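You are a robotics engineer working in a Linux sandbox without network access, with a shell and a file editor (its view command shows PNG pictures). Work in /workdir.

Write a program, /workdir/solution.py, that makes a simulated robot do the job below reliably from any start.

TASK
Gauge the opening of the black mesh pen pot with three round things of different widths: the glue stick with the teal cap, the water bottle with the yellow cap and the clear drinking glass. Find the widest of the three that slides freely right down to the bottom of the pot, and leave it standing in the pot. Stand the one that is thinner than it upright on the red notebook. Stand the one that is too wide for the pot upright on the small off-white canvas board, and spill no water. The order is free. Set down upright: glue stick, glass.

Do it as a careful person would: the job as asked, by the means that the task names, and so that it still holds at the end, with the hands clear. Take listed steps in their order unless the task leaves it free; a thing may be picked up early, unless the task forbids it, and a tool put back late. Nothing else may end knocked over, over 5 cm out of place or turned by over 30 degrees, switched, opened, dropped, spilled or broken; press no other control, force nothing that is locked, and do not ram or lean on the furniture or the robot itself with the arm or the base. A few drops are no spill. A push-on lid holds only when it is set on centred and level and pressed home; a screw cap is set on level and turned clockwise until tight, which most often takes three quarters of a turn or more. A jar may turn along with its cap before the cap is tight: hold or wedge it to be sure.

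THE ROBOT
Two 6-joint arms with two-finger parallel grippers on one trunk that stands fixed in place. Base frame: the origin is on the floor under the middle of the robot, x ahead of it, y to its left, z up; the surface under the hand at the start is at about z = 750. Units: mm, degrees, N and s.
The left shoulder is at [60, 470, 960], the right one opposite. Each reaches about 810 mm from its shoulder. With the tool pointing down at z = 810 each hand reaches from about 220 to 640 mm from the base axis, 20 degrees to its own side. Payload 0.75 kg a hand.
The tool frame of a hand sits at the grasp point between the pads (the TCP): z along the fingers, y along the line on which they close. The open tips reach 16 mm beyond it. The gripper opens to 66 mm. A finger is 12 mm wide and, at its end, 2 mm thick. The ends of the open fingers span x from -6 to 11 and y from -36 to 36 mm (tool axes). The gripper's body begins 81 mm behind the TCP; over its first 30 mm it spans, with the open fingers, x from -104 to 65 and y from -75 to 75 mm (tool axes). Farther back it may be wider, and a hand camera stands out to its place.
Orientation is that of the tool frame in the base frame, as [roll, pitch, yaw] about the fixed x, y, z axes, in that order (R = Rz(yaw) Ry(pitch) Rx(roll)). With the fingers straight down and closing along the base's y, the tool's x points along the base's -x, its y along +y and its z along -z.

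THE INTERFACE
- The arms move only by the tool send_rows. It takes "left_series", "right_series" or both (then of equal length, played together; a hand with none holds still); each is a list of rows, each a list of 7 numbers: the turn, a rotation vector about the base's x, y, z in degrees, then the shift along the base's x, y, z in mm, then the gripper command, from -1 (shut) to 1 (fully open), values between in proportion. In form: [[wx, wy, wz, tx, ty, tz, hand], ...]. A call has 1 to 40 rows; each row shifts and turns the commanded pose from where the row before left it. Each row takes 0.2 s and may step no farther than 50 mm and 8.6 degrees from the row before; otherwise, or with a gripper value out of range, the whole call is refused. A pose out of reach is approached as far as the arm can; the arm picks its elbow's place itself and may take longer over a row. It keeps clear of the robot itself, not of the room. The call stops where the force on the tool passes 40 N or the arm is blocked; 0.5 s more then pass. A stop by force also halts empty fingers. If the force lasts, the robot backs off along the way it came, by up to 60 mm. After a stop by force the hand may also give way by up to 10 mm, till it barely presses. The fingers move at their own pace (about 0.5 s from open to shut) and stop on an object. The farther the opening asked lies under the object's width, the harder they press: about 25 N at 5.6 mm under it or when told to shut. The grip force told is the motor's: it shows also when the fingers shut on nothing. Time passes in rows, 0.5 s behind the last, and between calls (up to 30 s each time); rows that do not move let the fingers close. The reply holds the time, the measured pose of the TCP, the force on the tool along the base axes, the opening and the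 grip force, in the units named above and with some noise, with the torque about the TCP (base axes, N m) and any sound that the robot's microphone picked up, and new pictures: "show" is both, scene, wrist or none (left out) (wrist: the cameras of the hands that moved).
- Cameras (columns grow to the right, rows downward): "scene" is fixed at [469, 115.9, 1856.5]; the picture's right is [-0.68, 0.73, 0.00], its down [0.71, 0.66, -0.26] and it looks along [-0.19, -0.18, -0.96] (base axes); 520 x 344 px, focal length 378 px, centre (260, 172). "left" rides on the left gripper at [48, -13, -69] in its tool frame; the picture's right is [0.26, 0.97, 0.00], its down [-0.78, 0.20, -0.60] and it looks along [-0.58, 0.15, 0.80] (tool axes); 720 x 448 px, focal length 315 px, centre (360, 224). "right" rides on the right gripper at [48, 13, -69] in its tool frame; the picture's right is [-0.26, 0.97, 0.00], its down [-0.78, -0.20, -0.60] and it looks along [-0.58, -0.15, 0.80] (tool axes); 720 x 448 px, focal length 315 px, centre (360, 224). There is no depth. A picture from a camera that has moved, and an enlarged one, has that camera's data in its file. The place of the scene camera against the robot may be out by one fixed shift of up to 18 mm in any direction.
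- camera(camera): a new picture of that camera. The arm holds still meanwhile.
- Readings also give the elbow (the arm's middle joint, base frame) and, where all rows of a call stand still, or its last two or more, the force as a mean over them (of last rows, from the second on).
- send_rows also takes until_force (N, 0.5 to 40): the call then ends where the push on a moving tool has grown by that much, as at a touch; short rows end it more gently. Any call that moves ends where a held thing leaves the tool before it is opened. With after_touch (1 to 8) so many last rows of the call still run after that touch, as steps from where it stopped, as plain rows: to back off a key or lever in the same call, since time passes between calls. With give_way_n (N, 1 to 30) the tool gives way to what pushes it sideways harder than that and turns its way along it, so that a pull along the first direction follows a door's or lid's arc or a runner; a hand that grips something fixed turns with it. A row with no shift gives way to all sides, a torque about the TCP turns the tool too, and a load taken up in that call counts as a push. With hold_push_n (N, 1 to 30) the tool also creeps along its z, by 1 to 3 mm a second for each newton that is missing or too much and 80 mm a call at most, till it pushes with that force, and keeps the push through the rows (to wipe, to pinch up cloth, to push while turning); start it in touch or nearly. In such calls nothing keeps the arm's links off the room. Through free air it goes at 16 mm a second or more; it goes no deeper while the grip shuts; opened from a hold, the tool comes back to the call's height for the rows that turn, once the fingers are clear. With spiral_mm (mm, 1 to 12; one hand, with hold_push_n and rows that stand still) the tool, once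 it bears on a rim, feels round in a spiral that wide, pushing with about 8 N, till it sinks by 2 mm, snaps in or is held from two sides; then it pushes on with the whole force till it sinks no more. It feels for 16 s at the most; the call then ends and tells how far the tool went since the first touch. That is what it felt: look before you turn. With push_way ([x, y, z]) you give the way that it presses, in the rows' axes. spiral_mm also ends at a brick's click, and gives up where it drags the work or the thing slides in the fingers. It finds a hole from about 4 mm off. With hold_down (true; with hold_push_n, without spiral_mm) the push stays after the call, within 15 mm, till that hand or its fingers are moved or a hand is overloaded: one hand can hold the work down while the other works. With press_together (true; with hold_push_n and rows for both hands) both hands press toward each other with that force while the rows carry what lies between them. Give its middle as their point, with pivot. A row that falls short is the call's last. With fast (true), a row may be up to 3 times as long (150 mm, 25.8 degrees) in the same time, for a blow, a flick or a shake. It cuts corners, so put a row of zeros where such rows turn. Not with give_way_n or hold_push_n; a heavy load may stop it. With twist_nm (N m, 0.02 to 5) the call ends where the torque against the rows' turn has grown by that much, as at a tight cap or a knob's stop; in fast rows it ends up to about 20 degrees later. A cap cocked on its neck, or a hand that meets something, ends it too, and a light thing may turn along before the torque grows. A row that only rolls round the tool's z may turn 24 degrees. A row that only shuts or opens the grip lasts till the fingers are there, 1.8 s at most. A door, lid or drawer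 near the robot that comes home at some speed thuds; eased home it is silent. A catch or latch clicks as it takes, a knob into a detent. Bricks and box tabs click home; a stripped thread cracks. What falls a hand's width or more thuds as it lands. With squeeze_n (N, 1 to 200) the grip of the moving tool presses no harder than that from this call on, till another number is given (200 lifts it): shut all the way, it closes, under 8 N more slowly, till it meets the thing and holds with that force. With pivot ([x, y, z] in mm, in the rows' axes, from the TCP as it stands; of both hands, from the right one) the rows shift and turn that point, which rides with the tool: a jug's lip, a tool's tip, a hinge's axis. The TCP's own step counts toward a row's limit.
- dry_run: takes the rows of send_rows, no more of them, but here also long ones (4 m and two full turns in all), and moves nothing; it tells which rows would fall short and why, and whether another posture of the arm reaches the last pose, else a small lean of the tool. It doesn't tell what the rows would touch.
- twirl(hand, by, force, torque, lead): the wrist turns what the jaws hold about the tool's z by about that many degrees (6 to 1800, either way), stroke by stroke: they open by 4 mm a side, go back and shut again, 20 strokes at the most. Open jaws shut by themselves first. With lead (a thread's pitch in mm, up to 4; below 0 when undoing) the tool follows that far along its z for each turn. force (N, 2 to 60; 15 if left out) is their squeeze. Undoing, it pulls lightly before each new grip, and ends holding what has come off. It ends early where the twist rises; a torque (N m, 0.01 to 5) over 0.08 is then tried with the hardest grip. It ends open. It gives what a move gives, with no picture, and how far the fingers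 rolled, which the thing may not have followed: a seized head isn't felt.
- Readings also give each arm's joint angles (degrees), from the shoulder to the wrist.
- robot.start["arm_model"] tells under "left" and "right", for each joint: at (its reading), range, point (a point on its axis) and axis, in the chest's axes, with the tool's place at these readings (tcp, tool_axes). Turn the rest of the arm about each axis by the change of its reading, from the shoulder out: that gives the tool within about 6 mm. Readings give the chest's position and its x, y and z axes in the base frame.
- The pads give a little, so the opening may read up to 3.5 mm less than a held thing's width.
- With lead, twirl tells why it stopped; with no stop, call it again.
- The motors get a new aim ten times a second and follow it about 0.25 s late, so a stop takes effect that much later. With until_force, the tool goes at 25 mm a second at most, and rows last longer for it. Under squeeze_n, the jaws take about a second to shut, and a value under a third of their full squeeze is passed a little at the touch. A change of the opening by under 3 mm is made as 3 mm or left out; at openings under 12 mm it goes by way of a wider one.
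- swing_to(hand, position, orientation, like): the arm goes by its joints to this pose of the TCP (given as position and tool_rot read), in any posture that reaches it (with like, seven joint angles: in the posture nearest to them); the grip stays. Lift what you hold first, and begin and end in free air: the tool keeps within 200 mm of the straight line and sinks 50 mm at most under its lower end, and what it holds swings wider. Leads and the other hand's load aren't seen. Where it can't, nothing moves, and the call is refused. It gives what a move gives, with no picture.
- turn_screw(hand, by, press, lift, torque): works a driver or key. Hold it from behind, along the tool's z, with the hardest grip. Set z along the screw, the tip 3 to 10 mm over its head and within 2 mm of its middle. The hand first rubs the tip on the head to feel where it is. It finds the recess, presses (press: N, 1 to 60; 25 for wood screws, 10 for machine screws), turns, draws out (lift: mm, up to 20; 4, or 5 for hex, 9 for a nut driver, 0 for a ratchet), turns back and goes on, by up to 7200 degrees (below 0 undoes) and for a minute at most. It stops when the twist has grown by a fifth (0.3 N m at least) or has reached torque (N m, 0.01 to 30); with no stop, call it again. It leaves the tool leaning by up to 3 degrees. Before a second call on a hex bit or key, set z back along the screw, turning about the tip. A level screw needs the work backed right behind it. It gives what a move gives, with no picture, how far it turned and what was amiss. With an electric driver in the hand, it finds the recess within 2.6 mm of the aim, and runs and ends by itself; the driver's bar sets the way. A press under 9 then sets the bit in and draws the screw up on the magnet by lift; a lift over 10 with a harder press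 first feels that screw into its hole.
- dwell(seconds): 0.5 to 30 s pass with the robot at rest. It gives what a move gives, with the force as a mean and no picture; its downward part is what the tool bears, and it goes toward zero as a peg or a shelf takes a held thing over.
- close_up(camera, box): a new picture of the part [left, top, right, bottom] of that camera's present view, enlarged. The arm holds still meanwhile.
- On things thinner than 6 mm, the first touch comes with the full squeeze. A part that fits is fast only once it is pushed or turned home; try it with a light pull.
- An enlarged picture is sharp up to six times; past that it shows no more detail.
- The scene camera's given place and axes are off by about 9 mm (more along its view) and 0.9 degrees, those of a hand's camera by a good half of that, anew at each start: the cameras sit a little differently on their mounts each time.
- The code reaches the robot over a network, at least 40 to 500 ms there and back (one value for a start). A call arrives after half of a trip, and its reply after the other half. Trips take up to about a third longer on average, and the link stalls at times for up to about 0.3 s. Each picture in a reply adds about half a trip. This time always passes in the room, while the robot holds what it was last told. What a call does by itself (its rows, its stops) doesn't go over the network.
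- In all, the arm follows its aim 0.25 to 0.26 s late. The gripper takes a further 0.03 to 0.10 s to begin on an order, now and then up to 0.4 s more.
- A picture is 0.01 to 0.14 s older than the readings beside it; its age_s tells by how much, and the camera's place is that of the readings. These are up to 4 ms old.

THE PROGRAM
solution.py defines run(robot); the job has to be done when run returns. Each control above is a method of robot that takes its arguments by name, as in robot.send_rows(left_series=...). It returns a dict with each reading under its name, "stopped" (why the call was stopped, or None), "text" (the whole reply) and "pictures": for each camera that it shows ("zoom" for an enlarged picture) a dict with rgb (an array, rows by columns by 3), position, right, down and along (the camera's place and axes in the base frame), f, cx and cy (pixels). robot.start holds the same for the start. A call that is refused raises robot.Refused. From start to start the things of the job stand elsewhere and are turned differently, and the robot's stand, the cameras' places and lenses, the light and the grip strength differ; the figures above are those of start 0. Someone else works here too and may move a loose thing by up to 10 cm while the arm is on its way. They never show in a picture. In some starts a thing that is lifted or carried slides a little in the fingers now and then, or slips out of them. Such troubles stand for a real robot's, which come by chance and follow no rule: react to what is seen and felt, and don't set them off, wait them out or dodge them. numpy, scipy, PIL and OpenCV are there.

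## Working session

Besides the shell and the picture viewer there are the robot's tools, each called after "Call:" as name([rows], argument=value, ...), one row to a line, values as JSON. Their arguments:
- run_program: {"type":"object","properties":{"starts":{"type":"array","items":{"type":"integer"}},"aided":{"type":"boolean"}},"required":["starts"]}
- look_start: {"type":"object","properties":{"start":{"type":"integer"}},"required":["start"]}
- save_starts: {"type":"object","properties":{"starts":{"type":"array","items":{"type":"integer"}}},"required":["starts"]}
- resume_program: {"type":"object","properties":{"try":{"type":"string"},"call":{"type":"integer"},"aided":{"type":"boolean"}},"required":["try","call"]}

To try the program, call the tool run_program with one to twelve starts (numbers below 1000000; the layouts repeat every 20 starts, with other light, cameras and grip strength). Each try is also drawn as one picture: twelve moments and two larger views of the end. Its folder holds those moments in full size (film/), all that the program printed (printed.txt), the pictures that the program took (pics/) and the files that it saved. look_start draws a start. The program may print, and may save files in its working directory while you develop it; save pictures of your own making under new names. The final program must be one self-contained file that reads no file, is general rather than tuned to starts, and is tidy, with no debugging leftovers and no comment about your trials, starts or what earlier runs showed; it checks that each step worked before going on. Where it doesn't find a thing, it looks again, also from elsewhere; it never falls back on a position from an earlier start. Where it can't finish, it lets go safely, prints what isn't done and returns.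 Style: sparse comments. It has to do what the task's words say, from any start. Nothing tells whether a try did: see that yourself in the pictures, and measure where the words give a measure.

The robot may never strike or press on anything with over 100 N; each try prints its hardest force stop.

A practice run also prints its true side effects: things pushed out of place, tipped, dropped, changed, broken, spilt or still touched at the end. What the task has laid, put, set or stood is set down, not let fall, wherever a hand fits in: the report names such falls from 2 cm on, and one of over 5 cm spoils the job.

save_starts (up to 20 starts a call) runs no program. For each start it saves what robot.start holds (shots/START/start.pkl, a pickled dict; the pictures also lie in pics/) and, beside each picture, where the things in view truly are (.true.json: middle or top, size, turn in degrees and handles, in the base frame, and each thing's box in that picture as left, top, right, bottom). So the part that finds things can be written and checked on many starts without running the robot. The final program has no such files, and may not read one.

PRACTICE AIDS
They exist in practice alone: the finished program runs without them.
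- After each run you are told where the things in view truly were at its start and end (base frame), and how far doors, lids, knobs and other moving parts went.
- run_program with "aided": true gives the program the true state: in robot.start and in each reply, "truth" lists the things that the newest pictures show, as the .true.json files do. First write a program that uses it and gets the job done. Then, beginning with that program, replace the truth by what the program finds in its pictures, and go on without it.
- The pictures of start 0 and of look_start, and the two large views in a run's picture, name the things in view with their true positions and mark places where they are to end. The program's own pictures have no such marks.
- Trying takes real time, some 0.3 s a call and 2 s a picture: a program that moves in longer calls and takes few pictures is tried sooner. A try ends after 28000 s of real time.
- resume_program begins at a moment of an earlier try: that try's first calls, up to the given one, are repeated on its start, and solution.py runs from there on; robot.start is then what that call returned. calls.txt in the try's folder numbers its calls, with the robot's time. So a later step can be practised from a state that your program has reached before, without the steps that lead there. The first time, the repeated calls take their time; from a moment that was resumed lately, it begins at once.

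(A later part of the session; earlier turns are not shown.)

```bash
cd /workdir && ls && wc -l src/*.py && cat src/a_head.py src/b_arm.py && tail -5 /tmp/mem.txt; free -m
```

```text
camerr.py
dev
pics
runs
shots
solution.py
src
start0
tab.py
v
  100 src/a_head.py
  147 src/b_arm.py
  207 src/c_map.py
  252 src/d_find.py
  223 src/e_cell.py
  350 src/f_job.py
 1279 total
"""Gauge the pen pot: bottle into the pot, glue stick onto the notebook, glass onto the canvas board.

The hand cameras first map the desk, which also calibrates both arms. Units: mm, degrees, N.
"""
from collections import namedtuple
from contextlib import suppress
from functools import cached_property
from itertools import combinations, islice, product

import cv2
import numpy as np
from scipy import ndimage, optimize
from scipy.sparse import csgraph
from scipy.spatial import distance
from scipy.spatial.transform import Rotation

DESK = 750.0
UP = np.array([0.0, 0.0, 1.0])
JAWS = 66.0
WALL = 3.0
AREA = np.array([[215, -600], [690, 600]])
SIDES = {"left": 1, "right": -1}


class Trouble(Exception):
    """A step did not work."""


def rot(vector):
    return cv2.Rodrigues(np.radians(np.asarray(vector, float)))[0]


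def rotvec(matrix):
    return Rotation.from_matrix(matrix).as_rotvec(degrees=True)


def norm(v):
    return np.sqrt(np.einsum("...i,...i", v, v))


def unit(v):
    return v / np.maximum(norm(v), 1e-9)[..., None]


def within(point, area):
    return np.all((point[:2] > area[0]) & (point[:2] < area[1]))


def around(point, reach):
    return np.array([point[:2] - reach, point[:2] + reach])


def at(xy, z):
    return np.array([xy[0], xy[1], z], float)


def heading(azimuth):
    return np.array([np.cos(np.radians(azimuth)), np.sin(np.radians(azimuth))])


def bearing(v):
    return np.degrees(np.arctan2(v[1], v[0]))


def turn_between(a, b, axis):
    a, b = a - axis * (a @ axis), b - axis * (b @ axis)
    return np.degrees(np.arctan2(np.cross(a, b) @ axis, a @ b))


def tool(azimuth, tilt=0.0):
    """Fingers down, then raised by tilt toward the azimuth; the jaws close across it."""
    return rot([0, 0, azimuth]) @ rot([0, -tilt, 0]) @ np.diag([-1.0, 1.0, -1.0])


def between(a, b, share):
    return a[0] + share * (b[0] - a[0]), rot(share * rotvec(b[1] @ a[1].T)) @ a[1]


def span(a, b):
    """Distance between two poses, with a degree of turn counted as 5 mm."""
    return max(norm(a[0] - b[0]), 5 * norm(rotvec(a[1] @ b[1].T)))


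def skew(v):
    return np.cross(np.eye(3), v[..., None, :])


def blur(image, sigma):
    return cv2.GaussianBlur(image, (0, 0), sigma)


def lattice(across, low, high):
    return np.array(list(product(range(-across, across + 1), range(-across, across + 1), range(low, high + 1))), float)


def grid(low, high, pitch, z):
    x, y = np.meshgrid(np.arange(low[0], high[0], pitch), np.arange(low[1], high[1], pitch), indexing="ij")
    return np.dstack([x, y, np.full(x.shape, float(z))])


class Arm:
    """Kinematics of one arm, with the errors between its readings and its true pose."""

    JOINTS = [0, 1, 3, 4, 5, 6]
    # Joint offsets, sag of shoulder, elbow and wrist, base shift, camera turn, camera shift.
    SPREAD = np.array([0.8, 0.4, 0.4, 2.5, 2, 2.5] + [0.2, 0.2, 0.4] + [0.4] * 3 + [0.5] * 3 + [7.0] * 3)
    SLACK = np.array([0.1, 1.0, 0.5, 0.15, 0.15, 0.15])
    FINGER = np.array([[2, 2, 10, 6], [2, 4, -4, 10], [3, 8, -22, 15], [3, 14, -45, 21], [3, 17, -68, 26]])
    BODY = np.array([[x, y, -98, 20] for x in (-86, -53, -20, 14, 47) for y in (-57, -28, 0, 28, 57)]
                    + [[0, y, -135, 45] for y in (-30, 30)] + [[0, 0, -170, 45]])

    def __init__(self, side, start):
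        model = start["arm_model"][side]
        chest, origin = np.array(start["chest axes"]).T, np.array(start["chest position"])
        self.side, self.sign = side, SIDES[side]
        self.range = np.array(model["range"])[self.JOINTS]
        self.points = np.array(model["point"])[self.JOINTS] @ chest.T + origin
        self.axes = unit(np.array(model["axis"])[self.JOINTS] @ chest.T)
        self.tcp = chest @ model["tcp"] + origin
        self.frame = Rotation.from_matrix(chest @ np.array(model["tool_axes"]).T).as_matrix()
        self.tcp, self.frame, self.points, self.axes = self.chain(-np.array(model["at"])[self.JOINTS])
        self.shoulder = self.points[1]
        self.error = np.zeros(len(self.SPREAD))
        self.grip, self.load, self.slack = 1.0, None, np.zeros(6)
        self.read(start)
        p, R = self.chain(self.q)[:2]
        picture = start["pictures"][side]
        self.mount = R.T @ (picture["position"] - p), R.T @ camera_axes(picture)
        self.tint = np.ones(3)
        self.tint = View(picture, self, []).finger_tint()

    def read(self, reply):
        self.opening, self.force = reply[self.side + "_opening"], reply[self.side + "_force"]
        q = np.array(reply[self.side + "_joint angles"])[self.JOINTS]
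        p, _, points, axes = self.chain(q)
        J = np.radians(np.cross(axes, p - points)).T
        self.q = q + J.T @ np.linalg.solve(J @ J.T + 9 * np.eye(3), reply[self.side + "_position"] - p)

    def chain(self, q):
        R, t, points, axes = np.eye(3), np.zeros(3), [], []
        for point, axis, angle in zip(self.points, self.axes, q):
            points.append(R @ point + t)
            axes.append(R @ axis)
            R = R @ rot(axis * angle)
            t = points[-1] - R @ point
        return R @ self.tcp + t, R @ self.frame, np.array(points), np.array(axes)

    def offsets(self, q, error):
        p, _, points, axes = self.chain(q)
        lever = -np.cross(axes, (p + points[4]) / 2 - points)[:, 2]
        offsets = error[:6].copy()
        offsets[[1, 2, 4]] += error[6:9] * lever[[1, 2, 4]] / [400, 300, 100]
        return offsets

    def pose(self, q=None, error=None):
        q = self.q if q is None else q
        error = self.error if error is None else error
        p, R = self.chain(q + self.offsets(q, error))[:2]
        return p + error[9:12], R

    def lens(self, error=None):
        error = self.error if error is None else error
        return self.mount[0] + error[15:18], rot(error[12:15]) @ self.mount[1]

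    def camera(self, q=None, error=None):
        p, R = self.pose(q, error)
        place, axes = self.lens(error)
        return p + R @ place, R @ axes

    def solve(self, p, R, bend=1, spare=10):
        """Joint readings for a true pose, with the wrist bent down (1) or up (-1); None if too near a limit."""
        shoulder, elbow, wrist = self.points[[1, 2, 4]]
        a = self.axes
        goal = p - self.error[9:12] + R @ self.frame.T @ (wrist - self.tcp) - shoulder
        upper, fore = elbow - shoulder, wrist - elbow
        cosine = (goal @ goal - upper @ upper - fore @ fore) / (2 * norm(upper) * norm(fore))
        if abs(cosine) > 0.985 - 0.005 * spare:
            return None
        q = np.zeros(6)
        q[0] = turn_between(np.cross(a[1], UP), goal, a[0])
        q[2] = np.degrees(np.arccos(cosine)) - turn_between(upper, fore, a[2])
        q[1] = turn_between(upper + rot(a[2] * q[2]) @ fore, rot(-a[0] * q[0]) @ goal, a[1])
        rest = (rot(a[0] * q[0]) @ rot(a[1] * q[1]) @ rot(a[2] * q[2])).T @ R @ self.frame.T
        hinge = bend * unit(np.cross(a[3], rest @ a[5] * np.sign(a[3] @ a[5])))
        q[3] = turn_between(a[4], hinge, a[3])
        q[4] = turn_between(a[5], rest @ a[5], hinge)
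        q[5] = turn_between(a[4], (rot(a[3] * q[3]) @ rot(a[4] * q[4])).T @ rest @ a[4], a[5])
        q -= self.offsets(q, self.error)
        inside = np.all((q > self.range[:, 0] + 1 + spare) & (q < self.range[:, 1] - 1 - spare))
        return q if inside and bend * q[4] > 10 + spare else None

    def line(self, a, b):
        """Joint readings along the straight way between two poses; None if the arm cannot follow it."""
        shares = np.linspace(0, 1, int(span(a, b) / 25) + 2)
        path = [self.solve(*between(a, b, share), self.bend, 0) for share in shares]
        if any(q is None for q in path) or abs(np.diff(path, axis=0)).max() > 25:
            return None
        return path

    def rows(self, path, step):
        """Rows along a path of joint readings; they ease in and out and take up the joints' slack."""
        poses = [self.chain(q)[:2] for q in path]
        marks = np.cumsum([0] + [span(a, b) + 1e-6 for a, b in zip(poses, poses[1:])])
        share = np.linspace(0, 1, int(1.6 * marks[-1] / step) + 3)
        joints = np.array([np.interp(marks[-1] * (1 - np.cos(np.pi * share)) / 2, marks, column)
                           for column in np.transpose(path)]).T
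        aims = [joints[0] + self.slack]
        for i, q in enumerate(joints):
            ahead = joints[min(i + 5, len(joints) - 1)] - joints[max(i - 1, 0)]
            wanted = np.where(abs(ahead) > 0.15, np.sign(ahead) * self.SLACK, self.slack)
            rate = 0.5 if i else 2.5
            self.slack = self.slack + np.clip(wanted - self.slack, -rate, rate)
            aims.append(q + self.slack)
        poses = [self.chain(q)[:2] for q in aims]
        return [[float(x) for x in (*rotvec(B @ A.T), *(b - a), self.grip)]
                for (a, A), (b, B) in zip(poses, poses[1:])] + self.still(1)

    def still(self, count):
        return [[0.0] * 6 + [float(self.grip)]] * count

    @property
    def bend(self):
        return 1 if self.q[4] > 0 else -1

    @property
    def has_hold(self):
        low, high = self.load.thing.held
        return low < self.opening < high

    @property
    def hanging(self):
        """The foot of what the hand holds."""
        p, R = self.pose()
        return p + R @ self.load.foot

    def holding(self, foot, R):
        return foot - R @ self.load.foot, R

    def balls(self, q, opening=None):
        """Middles and radii of balls that cover the hand and the arm."""
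        p, R, points, _ = self.chain(q + self.offsets(q, self.error))
        fingers = [self.FINGER * [1, side, 1, 1] + [0, side * (opening or self.opening) / 2, 0, 0] for side in (1, -1)]
        hand = np.vstack([*fingers, self.BODY, [48, -13 * self.sign, -72, 30]])
        links = [np.c_[np.linspace(points[i], points[j], 6), np.full(6, 50)] for i, j in ((1, 2), (2, 4))]
        return np.vstack([np.c_[hand[:, :3] @ R.T + p, hand[:, 3]], *links])


bash: line 216: setsid: command not found
               total        used        free      shared  buff/cache   available
Mem:            3984         359        2848          13        1020        3625
Swap:              0           0           0
```

```bash
cd /workdir && cat src/c_map.py src/d_find.py
```

```text
def camera_axes(picture):
    return Rotation.from_matrix(np.c_[picture["right"], picture["down"], picture["along"]]).as_matrix()


class View:
    """A hand camera's picture and the best known pose of that camera."""

    FINGER = np.array([[x, y, z] for z, xs, ys in ((18, (-7, 8), (-1, 4)), (-55, (-26, 33), (-1, 34)))
                       for x in xs for y in ys], float)

    def __init__(self, picture, arm, balls):
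        self.rgb, self.f = np.clip(picture["rgb"] / arm.tint + 0.5, 0, 255).astype(np.uint8), picture["f"]
        self.centre = np.array([picture["cx"], picture["cy"]]) - 0.5
        self.arm, self.q, self.opening, self.balls = arm, arm.q.copy(), arm.opening, balls
        self.P, self.R = arm.camera()

    def project(self, X):
        local = (X - self.P) @ self.R
        return self.f * local[..., :2] / np.maximum(local[..., 2:], 1.0) + self.centre

    def cast(self, uv, z):
        ray = np.concatenate([(uv - self.centre) / self.f, np.ones(uv.shape[:-1] + (1,))], -1) @ self.R.T
        return self.P + ray * ((z - self.P[2]) / np.minimum(ray[..., 2:], -0.05))

    def sample(self, image, X):
        parts = np.array_split(X.reshape(-1, X.shape[-2], 3), X.size // 100000 + 1)
        values = [cv2.remap(image, self.project(part).astype(np.float32), None, cv2.INTER_LINEAR) for part in parts]
        return np.concatenate(values).reshape(X.shape[:-1])

    @cached_property
    def clear(self):
        """1 where neither the hand's own fingers nor the other arm hide the room."""
        place, axes = self.arm.lens()
        mask = np.ones(self.rgb.shape[:2], np.uint8)
        for side in (1, -1):
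            local = ((self.FINGER + [0, self.opening / 2, 0]) * [1, side, 1] - place) @ axes
            uv = self.f * local[:, :2] / np.maximum(local[:, 2:], 3.0) + self.centre
            cv2.fillConvexPoly(mask, cv2.convexHull(uv.astype(np.int32)), 0)
        for ball in self.balls:
            toward = self.P - ball[:3]
            if -toward @ self.R[:, 2] > ball[3] + 20:
                mask[self.silhouette(circle(ball[:3], ball[3] + 12, unit(toward)))] = 0
        return cv2.erode(mask, np.ones((5, 5)), borderValue=0).astype(np.float32)

    def finger_tint(self):
        """The colour cast, as the grey fingers show it."""
        pixels = self.rgb[cv2.dilate(self.clear, np.ones((25, 25))) == 0].astype(float)
        colour = pixels[pixels.sum(1) <= np.percentile(pixels.sum(1), 70)].mean(0) + 1
        return np.clip(colour / colour.mean(), 0.8, 1.25)

    def silhouette(self, points):
        hull = cv2.convexHull(np.clip(self.project(points), -5000, 5000).astype(np.int32))
        return cv2.fillConvexPoly(np.zeros(self.rgb.shape[:2], np.uint8), hull, 1) > 0

    @cached_property
    def shade(self):
        grey = cv2.cvtColor(self.rgb, cv2.COLOR_RGB2GRAY).astype(np.float32)
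        return np.log(blur(grey, 0.6) + 12)

    @cached_property
    def detail(self):
        return blur(self.shade, 0.8) - blur(self.shade, 3)

    @cached_property
    def features(self):
        """Pixels, descriptors and sizes of the desk's features, found in a view from straight above."""
        pitch = np.clip((self.P[2] - DESK) / 300, 0.9, 1.3)
        corners = self.cast(np.array(list(product(*((0, size) for size in self.shade.shape[::-1])))), DESK)[:, :2]
        X = grid(np.maximum(corners.min(0), (150, -750)), np.minimum(corners.max(0), (900, 750)), pitch, DESK)
        near = (norm(X - self.P) < 3 * (self.P[2] - DESK)) & ((X - self.P) @ self.R[:, 2] > 50)
        inside = self.sample(np.ones_like(self.shade), X) * near
        plan = self.sample(self.shade, X) * near
        detail = (plan - inside * blur(plan, 14) / np.maximum(blur(inside, 14), 1e-3))
        image = (128 + 110 * np.tanh(4 * detail)).astype(np.uint8)
        sift = cv2.SIFT_create(4000, contrastThreshold=0.015)
        keys = sift.detect(image, cv2.erode((inside > 0.99).astype(np.uint8), np.ones((9, 9))))
        keys = list({k.pt: cv2.KeyPoint(*k.pt, k.size, 0, k.response, k.octave) for k in keys}.values())
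        if len(keys) < 12:
            return np.zeros((0, 2)), np.zeros((0, 128), np.float32), np.zeros(0)
        keys, words = sift.compute(image, keys)
        spots = X[0, 0] + pitch * np.array([(k.pt[1] - 0.25, k.pt[0] - 0.25, 0) for k in keys])
        sizes = pitch * np.array([k.size for k in keys])
        return self.project(spots), np.sqrt(words / np.maximum(words.sum(1, keepdims=True), 1)), sizes


def match(a, b):
    """Pairs of features that show the same spot of the desk in two views."""
    (ua, wa, sa), (ub, wb, sb) = a.features, b.features
    if min(len(ua), len(ub)) < 12:
        return []
    xa, xb = a.cast(ua, DESK)[:, :2], b.cast(ub, DESK)[:, :2]
    likeness = wa @ wb.T
    for rows, spots in zip(np.array_split(likeness, 12), np.array_split(xa, 12)):
        rows *= distance.cdist(spots, xb, "sqeuclidean") < 110 ** 2
    i, j = np.arange(len(ua)), likeness.argmax(1)
    best = likeness[i, j]
    mutual = likeness.max(0)[j] == best
    likeness[i, j] = 0
    good = mutual & (best > 0.85) & (1 - best < 0.7 * (1 - likeness.max(1)))
    good &= (abs(np.log(sa / sb[j])) < 0.4) & (norm(ua - ub[j]) > 3)
    i, j = i[good], j[good]
    if len(i) < 15:
        return []
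    inliers = cv2.findHomography(xa[i], xb[j], cv2.RANSAC, 3.0)[1]
    if inliers is None or inliers.sum() < 15:
        return []
    return np.c_[i, j][inliers.ravel() > 0]


def reprojection(X, P, R, f, seen):
    """Pixel errors, with their derivatives by the camera's pose and by the points."""
    offset = X - P
    local = np.einsum("nji,nj->ni", R, offset)
    depth = np.maximum(local[:, 2:], 20.0)
    D = np.concatenate([np.eye(2) * np.ones((len(X), 1, 1)), -(local[:, :2] / depth)[..., None]], 2)
    by_point = D * (f / depth)[..., None] @ R.transpose(0, 2, 1)
    by_pose = np.concatenate([np.radians(by_point @ skew(offset)), -by_point], 2)
    return f * local[:, :2] / depth - seen, by_pose, by_point


def pose_gap(a, b):
    return np.r_[rotvec(a[1] @ b[1].T), a[0] - b[0]]


class DeskMap:
    """Feature points of the desk, adjusted together with the views and the arms' errors."""

    PLAY = np.array([0.2] * 3 + [0.8] * 3)

    def __init__(self, views, arms):
        self.views, self.arms = views, arms
        tracks = self.tracks()
        if len(tracks) < 80:
            raise Trouble("the cameras see too little of the desk")
        self.owner = np.array([k for k, track in enumerate(tracks) for _ in track])
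        self.seer = np.array([v for track in tracks for v, _ in track])
        self.uv = np.array([views[v].features[0][i] for track in tracks for v, i in track])
        self.X = np.array([np.mean([views[v].cast(views[v].features[0][i], DESK) for v, i in track], 0)
                           for track in tracks])

    def fit(self):
        for step in range(25):
            self.adjust(max(1.0, 30 * 0.7 ** step))

    def tracks(self):
        parent = {}

        def root(x):
            while parent.setdefault(x, x) != x:
                x = parent[x]
            return x

        for a, view in enumerate(self.views):
            for b in range(a):
                for i, j in match(view, self.views[b]):
                    parent[root((a, i))] = root((b, j))
        groups = {}
        for x in list(parent):
            groups.setdefault(root(x), []).append(x)
        return [g for g in groups.values() if len({v for v, _ in g}) == len(g) > 2]

    def adjust(self, scale):
        views, seer, owner = self.views, self.seer, self.owner
        n, m, k = len(views), len(self.X), len(Arm.SPREAD)
        P, R, centre = (np.array([getattr(v, name) for v in views])[seer] for name in ("P", "R", "centre"))
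        f = np.array([[v.f] for v in views])[seer]
        miss, by_pose, by_point = reprojection(self.X[owner], P, R, f, self.uv - centre)
        weight = (4 / (1 + (norm(miss) / scale) ** 2))[:, None, None]
        pose_t, point_t = weight * by_pose.transpose(0, 2, 1), weight * by_point.transpose(0, 2, 1)
        B, b = np.tile(np.eye(3) * 1e-4, (m, 1, 1)), np.zeros((m, 3))
        np.add.at(B, owner, point_t @ by_point)
        np.add.at(b, owner, -(point_t @ miss[..., None])[..., 0])
        height = self.X[:, 2] - DESK
        flat = 0.25 / (1 + (height / max(1.5, scale)) ** 2) ** 2
        B[:, 2, 2] += flat
        b[:, 2] -= flat * height
        W = np.zeros((n, m, 6, 3))
        W[seer, owner] = pose_t @ by_point
        inverse = np.linalg.inv(B)
        Y, W = (x.transpose(0, 2, 1, 3).reshape(6 * n, 3 * m) for x in (W @ inverse, W))
        H, g = np.zeros((6 * n + 2 * k,) * 2), np.zeros(6 * n + 2 * k)
        H[:6 * n, :6 * n], g[:6 * n] = -Y @ W.T, -Y @ b.ravel()
        slots = {arm: slice(6 * n + k * i, 6 * n + k * (i + 1)) for i, arm in enumerate(self.arms)}
        for i, view in enumerate(views):
            own, mine, arm = slice(6 * i, 6 * i + 6), seer == i, view.arm
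            H[own, own] += (pose_t[mine] @ by_pose[mine]).sum(0)
            g[own] -= (pose_t[mine] @ miss[mine][..., None]).sum(0)[:, 0]
            model = arm.camera(view.q)
            J = np.zeros((6, len(g)))
            J[:, own] = np.eye(6)
            J[:, slots[arm]] = -10 * np.array(
                [pose_gap(arm.camera(view.q, arm.error + 0.1 * e), model) for e in np.eye(k)]).T
            J, gap = J / self.PLAY[:, None], pose_gap((view.P, view.R), model) / self.PLAY
            trust = 1 / (1 + gap @ gap / 16)
            H += trust * J.T @ J
            g -= trust * J.T @ gap
        for arm, slot in slots.items():
            H[slot, slot] += np.diag(Arm.SPREAD ** -2)
            g[slot] -= arm.error / Arm.SPREAD ** 2
        step = np.linalg.solve(H, g)
        self.X += (inverse @ (b - (W.T @ step[:6 * n]).reshape(m, 3))[..., None])[..., 0]
        for view, change in zip(views, step[:6 * n].reshape(n, 6)):
            view.P, view.R = view.P + change[3:], rot(change[:3]) @ view.R
        for arm, slot in slots.items():
            arm.error = arm.error + step[slot]


COLOURS = {  # hue and its tolerance, least saturation, least value
    "yellow": (24, 7, 110, 80), "teal": (91, 11, 70, 40), "red": (1, 8, 85, 90),
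    "white": (0, 90, 0, 130)}
COMPASS = heading(np.arange(0, 360, 10)).T
SHIFTS = np.arange(-20, 20.1, 0.5)


def colour_mask(view, colour):
    hue, tolerance, saturation, value = COLOURS[colour]
    h, s, v = cv2.split(cv2.cvtColor(blur(view.rgb, 0.7), cv2.COLOR_RGB2HSV).astype(np.float32))
    vivid = s < 70 if colour == "white" else s > saturation
    return ((abs((h - hue + 90) % 180 - 90) <= tolerance) & vivid & (v > value)) * view.clear


def outlines(view, colour):
    """For each patch of a colour, how far it extends in each direction; NaN where it is cut off."""
    mask = cv2.morphologyEx(colour_mask(view, colour).astype(np.uint8), cv2.MORPH_CLOSE, np.ones((3, 3)))
    _, labels, stats, _ = cv2.connectedComponentsWithStats(mask)
    inside = cv2.erode(view.clear, np.ones((5, 5)), borderValue=0)
    found = []
    for label in 1 + np.flatnonzero(stats[1:, 4] > 40):
        pixels = cv2.convexHull(np.argwhere(labels == label)[:, ::-1].astype(np.int32))[:, 0]
        extent = pixels @ COMPASS.T
        u, v = pixels[extent.argmax(0)].T
        found.append(np.where(inside[v, u] > 0, extent.max(0) + 0.3, np.nan))
    return [outline for outline in found if np.isfinite(outline).sum() > 14]


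def circle(middle, radius, axis=UP, step=10):
    across = unit(np.cross(axis, np.eye(3)[abs(axis).argmin()]))
    return middle + radius * heading(np.arange(0, 360, step)).T @ [across, np.cross(axis, across)]


def outline_gap(view, outline, points):
    """How far, in mm, the outline of some points lies from one that was seen."""
    depth = max((points.mean(0) - view.P) @ view.R[:, 2], 1.0)
    gap = (view.project(points) @ COMPASS.T).max(0) - outline
    return gap[np.isfinite(outline)] * max(depth, 30) / view.f


class Thing:
    """Something on the desk; its foot is the middle of its underside."""

    def __init__(self, name, radius, height, foot=None):
        self.name, self.radius, self.height = name, radius, height
        self.foot, self.axis, self.unrest = foot, UP, 0.2
        self.cylinders = [(radius, height)]

    @property
    def top(self):
        return self.foot + self.height * self.axis

    def distance(self, points):
        along = (points - self.foot) @ self.axis
        across = norm(points - self.foot - along[:, None] * self.axis)
        beyond = np.array([np.c_[across - r, abs(along - h / 2) - h / 2] for r, h in self.cylinders])
        return (norm(np.maximum(beyond, 0)) + np.minimum(beyond.max(-1), 0)).min(0)

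    def skin(self, foot, axis, margin=0):
        return np.vstack([circle(foot + s * axis, self.radius + margin, axis, 30)
                          for s in np.linspace(0, self.height + margin, 5)])

    def flanks(self, view, foot, heights, leans):
        """Steps of shade outward across both flanks, by sideways shift, lean and height."""
        side = unit(np.cross(UP, view.P - foot))
        axes = foot + (SHIFTS[:, None, None] + np.outer(np.radians(leans), heights))[..., None] * side
        inner, outer = ([view.sample(view.shade, axes + sign * (self.radius + step) * side + heights[:, None] * UP)
                         for sign in (1, -1)] for step in (-1.2, 0.8))
        return np.subtract(outer, inner)

    def change(self, before, after, shown):
        """How much its part of the picture differs between two views from nearly one place, from 0 to about 1."""
        mask = shown & after.silhouette(self.skin(self.foot, self.axis, 30 if self.height < 20 else 5))
        middle = (self.foot + self.top) / 2
        pixels, b = np.argwhere(mask) + (before.project(middle) - after.project(middle))[::-1], after.detail[mask]
        patches = [ndimage.map_coordinates(before.detail, (pixels + shift).T, order=1)
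                   for shift in product((-0.7, 0, 0.7), repeat=2)]
        return min((a - b) @ (a - b) / (a @ a + b @ b + 0.0003 * len(a) + 0.1) for a in patches)

    def refind(self, view, guess, shifts, demand=1.0):
        """The foot, among some shifts of a guess, that fits a near view best; None if none fits."""
        score = self.evidence(view, guess, shifts)
        best = np.argmax(score * (1 - 0.0004 * norm(shifts) ** 2))
        return guess + shifts[best] if score[best] > demand * self.sure else None


class Capped(Thing):
    """Found by its coloured cap."""

    sure = 0.115

    def __init__(self, name, radius, height, colour, cap_radius, cap_height):
        super().__init__(name, radius, height)
        self.colour, self.cap_radius, self.cap_height = colour, cap_radius, cap_height

    def cap(self, foot, axis=UP):
        return np.vstack([circle(foot + axis * (self.height - drop), self.cap_radius, axis)
                          for drop in (0, self.cap_height)])

    def find(self, views):
        seen = [(view, outline) for view in views for outline in outlines(view, self.colour)]
        most, best = 0, None
        for (view, outline), level in product(seen, (DESK + 1, DESK + 13)):
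            known = np.isfinite(outline)
            middle = np.linalg.lstsq(np.c_[COMPASS, np.ones(len(COMPASS))][known], outline[known])[0][:2]
            foot = at(view.cast(middle, level + self.height - self.cap_height / 2), level)
            gaps = np.array([np.mean(abs(outline_gap(*pair, self.cap(foot)))) for pair in seen])
            support = np.maximum(3 - gaps, 0).sum()
            if within(foot, AREA) and support > most and np.sum(gaps < 3) > 1:
                most, best = support, ([pair for pair, gap in zip(seen, gaps) if gap < 3], foot)
        if best is None:
            return None
        seen, guess = best
        return optimize.least_squares(lambda foot: np.concatenate(
            [outline_gap(*pair, self.cap(foot)) for pair in seen] + [(foot - guess)[2:]]), guess, loss="cauchy").x

    def evidence(self, view, guess, shifts):
        """The mean step in colour across the cap's edges."""
        red, green, blue = cv2.split(blur(view.rgb.astype(np.float32), 1))
        tint = (np.minimum(green, blue) - red) / (green + 20) if self.colour == "teal" else (
            np.minimum(red, green) - blue) / (red + 20)
        r, low, high = self.cap_radius - 0.3, self.height - self.cap_height, self.height
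        toward, above = unit(at(view.P - guess, 0)), view.P[2] > guess[2] + high
        edges = [((0, side * r, z), (0, side, 0)) for side in (1, -1) for z in np.linspace(low + 1, high - 3, 10)]
        for way in heading(np.arange(-55, 56, 10)).T:
            edges.append((at(r * way, low), -UP))
            edges.append((at(-r * way, high), at(-0.7 * way, 0.7)) if above else (at(r * way, high - 1), UP))
        points, outward = np.array(edges).transpose(1, 0, 2) @ [toward, np.cross(UP, toward), UP]
        X, tint = guess + points + shifts[:, None], np.clip(tint, 0, 0.6)
        return np.mean(view.sample(tint, X - outward) - view.sample(tint, X + outward), 1)

    def sunk(self, before, after):
        """How far it has gone down between two views from one place."""
        foot = self.refind(after, self.foot, lattice(2, -34, 3), 0.7)
        return 0 if foot is None else (self.foot - foot)[2]


class Vessel(Thing):
    """Found by its rim. The glass looks paler than the desk; the pot does not, or has the bottle in it."""

    sure = 0.24

    def __init__(self, name, radius, height, pale):
        super().__init__(name, radius, height)
        self.pale = pale

    def score(self, views, X, radius):
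        """Evidence for a circular line round each point of a grid."""
        along = across = cover = 0
        for view in views:
            height = view.P[2] - X[0, 0, 2]
            plan = blur(view.sample(view.shade, X), np.clip(height / 220, 0.8, 1.3))
            shown = view.sample(view.clear, X) * (norm(X - view.P) < 2.2 * height)
            xx, yy, xy = (cv2.Sobel(plan, cv2.CV_32F, *order) / 4 for order in ((0, 2), (2, 0), (1, 1)))
            gain = shown * np.tanh((xx + yy) / 0.005) / (np.hypot(xx - yy, 2 * xy) + 0.015)
            along, across, cover = along + (xx - yy) * gain, across + 2 * xy * gain, cover + shown
        spots = grid((-45, -45), (46, 46), 1, 0)
        ring, angle = np.exp(-(norm(spots) - radius) ** 2 / 1.3), 2 * np.arctan2(spots[..., 1], spots[..., 0])
        along, across, cover = (cv2.filter2D(image, -1, weight * ring / ring.sum(), borderType=0) for image, weight
                                in ((along, np.cos(angle)), (across, np.sin(angle)), (cover, 1)))
        return (along + across) / (cover + 0.5)

    def rim(self, views):
        """The rim's radius at the middle of the wall."""
        X = grid(*around(self.foot, 50), 1, self.top[2] - 1.5)
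        return max(np.arange(30, 44, 0.5), key=lambda radius: self.score(views, X, radius)[48:53, 48:53].max())

    def paleness(self, views, foot):
        """How much paler than the desk it looks; NaN if no view shows it."""
        body = np.vstack([circle(foot + 35 * UP, r) for r in (8, 16, 24)])
        desk = np.vstack([circle(foot, r) for r in (50, 70, 90)])
        steps = []
        for view in views:
            shown = view.sample(view.clear, desk) > 0.5
            if view.sample(view.clear, body).min() > 0.5 and shown.mean() > 0.3:
                steps.append(np.median(view.sample(view.shade, body))
                             - np.percentile(view.sample(view.shade, desk)[shown], 35))
        return np.median(steps) if steps else np.nan

    def fits(self, views, foot, bottle):
        if bottle.foot is not None:
            apart = norm((foot - bottle.foot)[:2])
            if apart < 30:
                return apart < 12 and not self.pale
            views = [view for view in views if bottle.distance(np.linspace(foot + 35 * UP, view.P, 30)).min() > 10]
        paleness = self.paleness(views, foot)
        return paleness > 0.17 if self.pale else paleness < 0.17

    def find(self, views, bottle):
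        X = grid(AREA[0] - 48, AREA[1] + 48, 1, DESK + self.height - 1.5)
        score = self.score(views, X, self.radius - 1.5)
        peaks = np.argwhere((score == ndimage.maximum_filter(score, 61)) & (score > self.sure))
        for i, j in sorted(peaks, key=lambda peak: -score[tuple(peak)]):
            near = np.s_[max(i - 2, 0):i + 3, max(j - 2, 0):j + 3]
            weight = np.maximum(score[near] - 0.7 * score[i, j], 0)
            foot = at(np.tensordot(weight, X[near], 2) / weight.sum(), DESK)
            if within(foot, AREA) and self.fits(views, foot, bottle):
                return foot
        return None

    def evidence(self, view, guess, shifts):
        result = np.zeros(len(shifts))
        for rise in np.unique(shifts[:, 2]):
            X = grid(*around(guess, 70), 1, guess[2] + rise + self.height - 1.5)
            level = shifts[:, 2] == rise
            i, j = np.rint(shifts[level, :2] + 70).astype(int).T
            result[level] = self.score([view], X, self.radius - 1.5)[i, j]
        return result

    def sunk(self, before, after):
        """Matches the rim and the lower wall, which may also have leant about the grip."""
        moves, grip = lattice(3, -1, 16) * [1.5, 1.5, 2], before.arm.pose(before.q)[0]
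        leans = Rotation.from_rotvec(moves * [1, 1, 0], degrees=True).as_matrix()
        a, b = (np.tanh((blur(view.shade, 1.3) - blur(view.shade, 5)) / 0.18) for view in (before, after))
        likeness = -0.02 * norm(moves[:, :2]) - 0.004 * abs(moves[:, 2])
        for height, inward, outward in ((self.height, 5, 2.5), (30, 13, 1)):
            band = np.vstack([circle(self.foot + height * UP, self.radius + step, step=5)
                              for step in np.arange(-inward, outward, 0.75)])
            moved = (band - grip) @ leans.transpose(0, 2, 1) + grip - moves[:, None, 2:] * UP
            seen = before.sample(before.clear, band)
            shown, floor = seen * after.sample(after.clear, moved), 0.01 * seen.sum() + 1
            A, B = shown * before.sample(a, band), shown * after.sample(b, moved)
            likeness += (A * B).sum(1) / np.sqrt((norm(A) ** 2 + floor) * (norm(B) ** 2 + floor))
        return moves[likeness.argmax(), 2]


class Flat(Thing):
    """A rectangle of one colour that lies on the desk."""

    def __init__(self, name, size, height, colour):
        super().__init__(name, min(size) / 2, height)
        self.size, self.colour, self.turn = np.array(size), colour, 0

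    def distance(self, points):
        return (abs((points - self.foot) @ rot(self.turn * UP))[..., :2] - self.size / 2).max(-1)

    def find(self, views):
        X = grid(AREA[0] - 100, AREA[1] + 100, 4, DESK + self.height)
        votes = cover = 0
        for view in views:
            shown = view.sample(view.clear, X) * (norm(X - view.P) < 2.2 * (view.P[2] - DESK))
            votes, cover = votes + shown * (2 * view.sample(colour_mask(view, self.colour), X) - 1), cover + shown
        votes, spots, best = votes / np.maximum(cover, 1), grid((-160,) * 2, (161,) * 2, 4, 0), 0
        for turn in range(0, 180, 5):
            beyond = (abs(spots @ rot([0, 0, turn]))[..., :2] - self.size / 2).max(-1)
            face, margin = beyond < 0, (beyond > 0) & (beyond < 16)
            score = cv2.filter2D(votes, -1, (face / face.sum() - margin / margin.sum()) / 2, borderType=0)
            if score.max() > best:
                best, self.turn, foot = score.max(), turn, at(X[np.unravel_index(score.argmax(), score.shape)], DESK)
        return foot if best > 0.5 and within(foot, AREA) else None
```

```bash
cd /workdir && cat src/e_cell.py
```

```text
class Cell:
    """The robot, what it knows of the desk, and its moves."""

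    # Views of the left hand: TCP, azimuth and tilt. The right hand mirrors them. The last is where a hand rests.
    TOUR = [(320, 400, 1100, 0, -5), (430, 400, 1080, -80, -15), (430, 260, 1080, -110, 10), (370, 210, 1090, -55, 0),
            (320, 80, 1080, -40, -3), (290, 130, 1090, -5, 5), (400, 150, 1070, 55, -15), (300, 300, 1070, -20, 20),
            (380, 330, 1090, -80, 5)]

    def __init__(self, robot, things):
        self.robot, self.things, self.calibrated, self.posts = robot, things, False, {}
        self.arms = [Arm(side, robot.start) for side in SIDES]
        self.random = np.random.default_rng(0)

    def call(self, control, **arguments):
        reply = getattr(self.robot, control)(**arguments)
        if "left_position" in reply:
            for arm in self.arms:
                arm.read(reply)
        return reply

    def play(self, rows, **options):
        """False if the move ended early, as friction in a stretched arm or a settling grip may make it."""
        count = max(map(len, rows.values()))
        series = {arm.side + "_series": part + arm.still(count - len(part)) for arm, part in rows.items()}
        for first in range(0, count, 40):
            chunk = {name: part[first:first + 40] for name, part in series.items()}
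            stopped = self.call("send_rows", **chunk, **options)["stopped"]
            if stopped and "force" not in stopped and "held thing" not in stopped:
                raise Trouble(stopped)
            if stopped:
                for arm in rows:
                    arm.slack = np.zeros(6)
                return False
        return True

    def other(self, arm):
        return self.arms[arm is self.arms[0]]

    def clearance(self, arm, q, ignore=(), opening=None):
        """Least distance from the arm, and from what it holds, to anything else."""
        balls = arm.balls(q, opening)
        x, y, z, r = balls.T
        gaps = [z - r - DESK - 12, np.maximum(x - 205, z - 835) - r, np.maximum(690 - x, z - 880) - r,
                np.maximum.reduce([550 - x, abs(y) - 260, 1185 - z]) - r]
        if arm.load:
            p, R = arm.pose(q)
            skin = arm.load.thing.skin(p + R @ arm.load.foot, R @ arm.load.axis)
            balls, ignore = np.vstack([balls, np.c_[skin, np.zeros(len(skin))]]), (*ignore, arm.load.thing)
        gaps += [thing.distance(balls[:, :3]) - balls[:, 3] for thing in self.solids() if thing not in ignore]
        others = self.other(arm).balls(self.other(arm).q)
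        gaps.append((distance.cdist(balls[:, :3], others[:, :3]) - others[:, 3]).min(1) - balls[:, 3] - 15)
        return min(gap.min() for gap in gaps)

    def route(self, arm, goal, upright=False):
        """Poses that lead to the goal clear of everything; upright ones keep their tilt and stay low if they can."""
        if arm.solve(*goal, arm.bend, 0) is None:
            raise Trouble("a pose is out of reach")
        tries = ((40, 0, 0, 0), (40, 80, 80, 110), (25, 200, 80, 110), (10, 400, 80, 110))
        if upright:
            tries = ((20, 0, 0, 0), (20, 80, 40, 0), (10, 100, 40, 0), (10, 300, 70, 0), (10, 400, 60, 200))
        for margin, count, width, rise in tries:
            nodes = [arm.pose(), goal]
            for _ in range(count):
                p, R = between(*nodes[:2], np.clip(self.random.uniform(-0.4, 1.4), 0, 1))
                shift, turn = self.random.normal(size=3), self.random.normal(size=3) * (25 * UP if upright else 14)
                nodes.append((p + at(shift * width, abs(shift[2]) * rise), rot(turn) @ R))
            way = self.connect(arm, nodes, margin)
            if way:
                return way
        raise Trouble("there is no free way")

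    def connect(self, arm, nodes, margin):
        """The shortest free way from the first pose to the second by way of the others."""
        joints = [arm.q] + [arm.solve(*node, arm.bend, 10 if i else 0) for i, node in enumerate(nodes[1:])]
        ends = [(arm.chain(q)[0], self.clearance(arm, q) - 3) for q in joints[:2]]

        def free(q):
            near = min(room + margin / 160 * norm(arm.chain(q)[0] - p) for p, room in ends)
            return self.clearance(arm, q) > min(margin, near)

        nodes = [node for node, q in zip(nodes, joints) if q is not None and free(q)]
        places = [np.r_[p, 80 * R.ravel()] for p, R in nodes]
        costs, checked = distance.cdist(places, places) + 40, set()
        for _ in range(200):
            before, way = csgraph.dijkstra(costs, indices=1, return_predecessors=True)[1], [0]
            while way[-1] > 1 or len(way) == 1:
                way.append(before[way[-1]])
            if way[-1] < 0:
                break
            for i, j in set(zip(way, way[1:])) - checked:
                path = arm.line(nodes[i], nodes[j])
                if path is None or not all(map(free, path)):
                    costs[i, j] = costs[j, i] = 0
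                    break
                checked.add((i, j))
            else:
                return [nodes[i] for i in way[1:]]
        return None

    def glide(self, arm, goal, step=15):
        for _ in range(3):
            path = arm.line(arm.pose(), goal)
            if path is None:
                raise Trouble("a pose is out of reach")
            finished = self.play({arm: arm.rows(path, step)})
            if arm.load and not arm.has_hold:
                raise Trouble(f"the {arm.load.thing.name} has slipped out")
            if finished:
                return
        raise Trouble("something is in the way")

    def settle(self, arm, goal, within=1.5):
        """Close the gap that sag and friction leave."""
        for _ in range(6):
            p, R = arm.pose()
            if max(norm((p - goal[0]) * [1, 1, 0.4]), 2 * norm(rotvec(R @ goal[1].T))) < within:
                break
            self.glide(arm, goal)

    def travel(self, arm, goal, within=8):
        for pose in self.route(arm, goal):
            self.glide(arm, pose, 30)
            self.settle(arm, pose, 15)
        self.settle(arm, goal, within)

    def flip(self, arm):
        """Bend the wrist the other way, high up at the arm's own side."""
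        azimuth = -10 * arm.sign
        poses = {bend: (at(arm.shoulder[:2] + reach * heading(azimuth), 1080), tool(azimuth, tilt))
                 for bend, reach, tilt in ((1, 400, 20), (-1, 560, 95))}
        self.travel(arm, poses[arm.bend], 20)
        q = arm.solve(*poses[-arm.bend], -arm.bend)
        p, R = arm.chain(q)[:2]
        self.call("swing_to", hand=arm.side, position=p.tolist(), like=np.insert(q, 2, 0).tolist(),
                  orientation=Rotation.from_matrix(R).as_euler("xyz", degrees=True).tolist())
        arm.slack = np.zeros(6)
        if abs(arm.q - q).max() > 15:
            raise Trouble("the wrist did not turn over")

    def jaws(self, arm, opening, squeeze=200):
        arm.grip = 2 * opening / JAWS - 1
        if not any(self.play({arm: arm.still(6)}, squeeze_n=squeeze) for _ in range(3)):
            raise Trouble("the fingers are held up")

    def look(self, arm):
        other = self.other(arm)
        return View(self.call("camera", camera=arm.side)["pictures"][arm.side], arm, other.balls(other.q))

    def vantage(self, arm, point, azimuth, ignore):
        """A free pose from which the hand's camera sees a point along some azimuth; None if there is none."""
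        place, axes = arm.lens()
        ray = axes @ unit(np.array([0, -0.2, 1]))
        others = self.other(arm).balls(self.other(arm).q)
        for reach, elevation in product((280, 330, 390, 460), (35, 45, 27)):
            R = tool(azimuth, 90 - elevation - np.degrees(np.arctan2(-ray[0], ray[2])))
            R = rot(UP * turn_between(R @ ray, at(heading(azimuth), 0), UP)) @ R
            pose = point - reach * R @ ray - R @ place, R
            q, sight = arm.solve(*pose), np.linspace(point, point - reach * R @ ray, 15)
            gaps = [thing.distance(sight) for thing in self.solids() if thing not in ignore]
            gaps.append(distance.cdist(sight, others[:, :3]) - others[:, 3])
            if q is not None and self.clearance(arm, q) > 30 and min(map(np.min, gaps)) > 35:
                return pose
        return None

    def watch(self, arm, point, ignore):
        """Two views of a point from well apart."""
        ahead = bearing(point - arm.shoulder)
        spots = {turn: self.vantage(arm, point, ahead + turn, ignore) for turn in range(-75, 76, 15)}
        turns = [turn for turn in spots if spots[turn]]
        if not turns:
            raise Trouble("there is no place to watch from")
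        pair = min(product(turns, turns), key=lambda ab: abs(ab[0] - ab[1] - 65) + abs(sum(ab)) / 8)
        views = []
        for pose in sorted((spots[turn] for turn in pair), key=lambda pose: span(pose, arm.pose())):
            self.travel(arm, pose, 30)
            views.append(self.look(arm))
        return views

    def solids(self):
        return [thing for thing in self.things if thing.foot is not None and not isinstance(thing, Flat)]

    def stop(self, arm, number):
        x, y, z, azimuth, tilt = self.TOUR[number]
        return at((x, y * arm.sign), z), tool(azimuth * arm.sign, tilt)

    def survey(self):
        views = []
        for numbers in zip(range(9), (0, 4, 5, 7, 1, 2, 3, 6, 8)):
            goals = {arm: arm.solve(*self.stop(arm, number), spare=0) for arm, number in zip(self.arms, numbers)}
            if not any(self.play({arm: arm.rows(np.linspace(arm.q, q, 12), 30) + arm.still(1)
                                  for arm, q in goals.items()}) for _ in range(3)):
                raise Trouble("something is in the way")
            views += [self.look(arm) for arm in self.arms]
        if not self.calibrated:
            DeskMap(views, self.arms).fit()
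        self.calibrated, self.posts = True, dict(zip(self.arms, views[-2:]))
        return views

    def survey_alone(self, arm, scatter=0):
        """One hand's tour, as far as the way is free; with scatter, it looks from other places."""
        views = []
        for number in range(len(self.TOUR)):
            (p, R), (x, y, turn) = self.stop(arm, number), self.random.uniform(-scatter, scatter, 3)
            pose = p + (x, y, 0), rot(turn / 2 * UP) @ R
            q = arm.solve(*pose, spare=0)
            if q is not None and self.clearance(arm, q) > 35:
                with suppress(Trouble):
                    self.travel(arm, pose, 30)
                    views.append(self.look(arm))
        self.posts[arm] = self.look(arm)
        return views

    def disturbed(self, arm, handled):
        """The things that the resting other hand no longer sees as it did. Each alarm makes the next less likely."""
        before, after = self.posts[self.other(arm)], self.look(self.other(arm))
        shown = cv2.erode(before.clear * after.clear, np.ones((7, 7))) > 0
        for foot in [handled.foot] + ([arm.hanging] if arm.load else []):
            shown &= ~after.silhouette(handled.skin(foot - 15 * UP, UP, 25))
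        things = [thing for thing in self.things if thing is not handled and thing.foot is not None]
        things = [thing for thing in things if thing.change(before, after, shown) > thing.unrest]
        for thing in things:
            thing.unrest += 0.1
        return things
```

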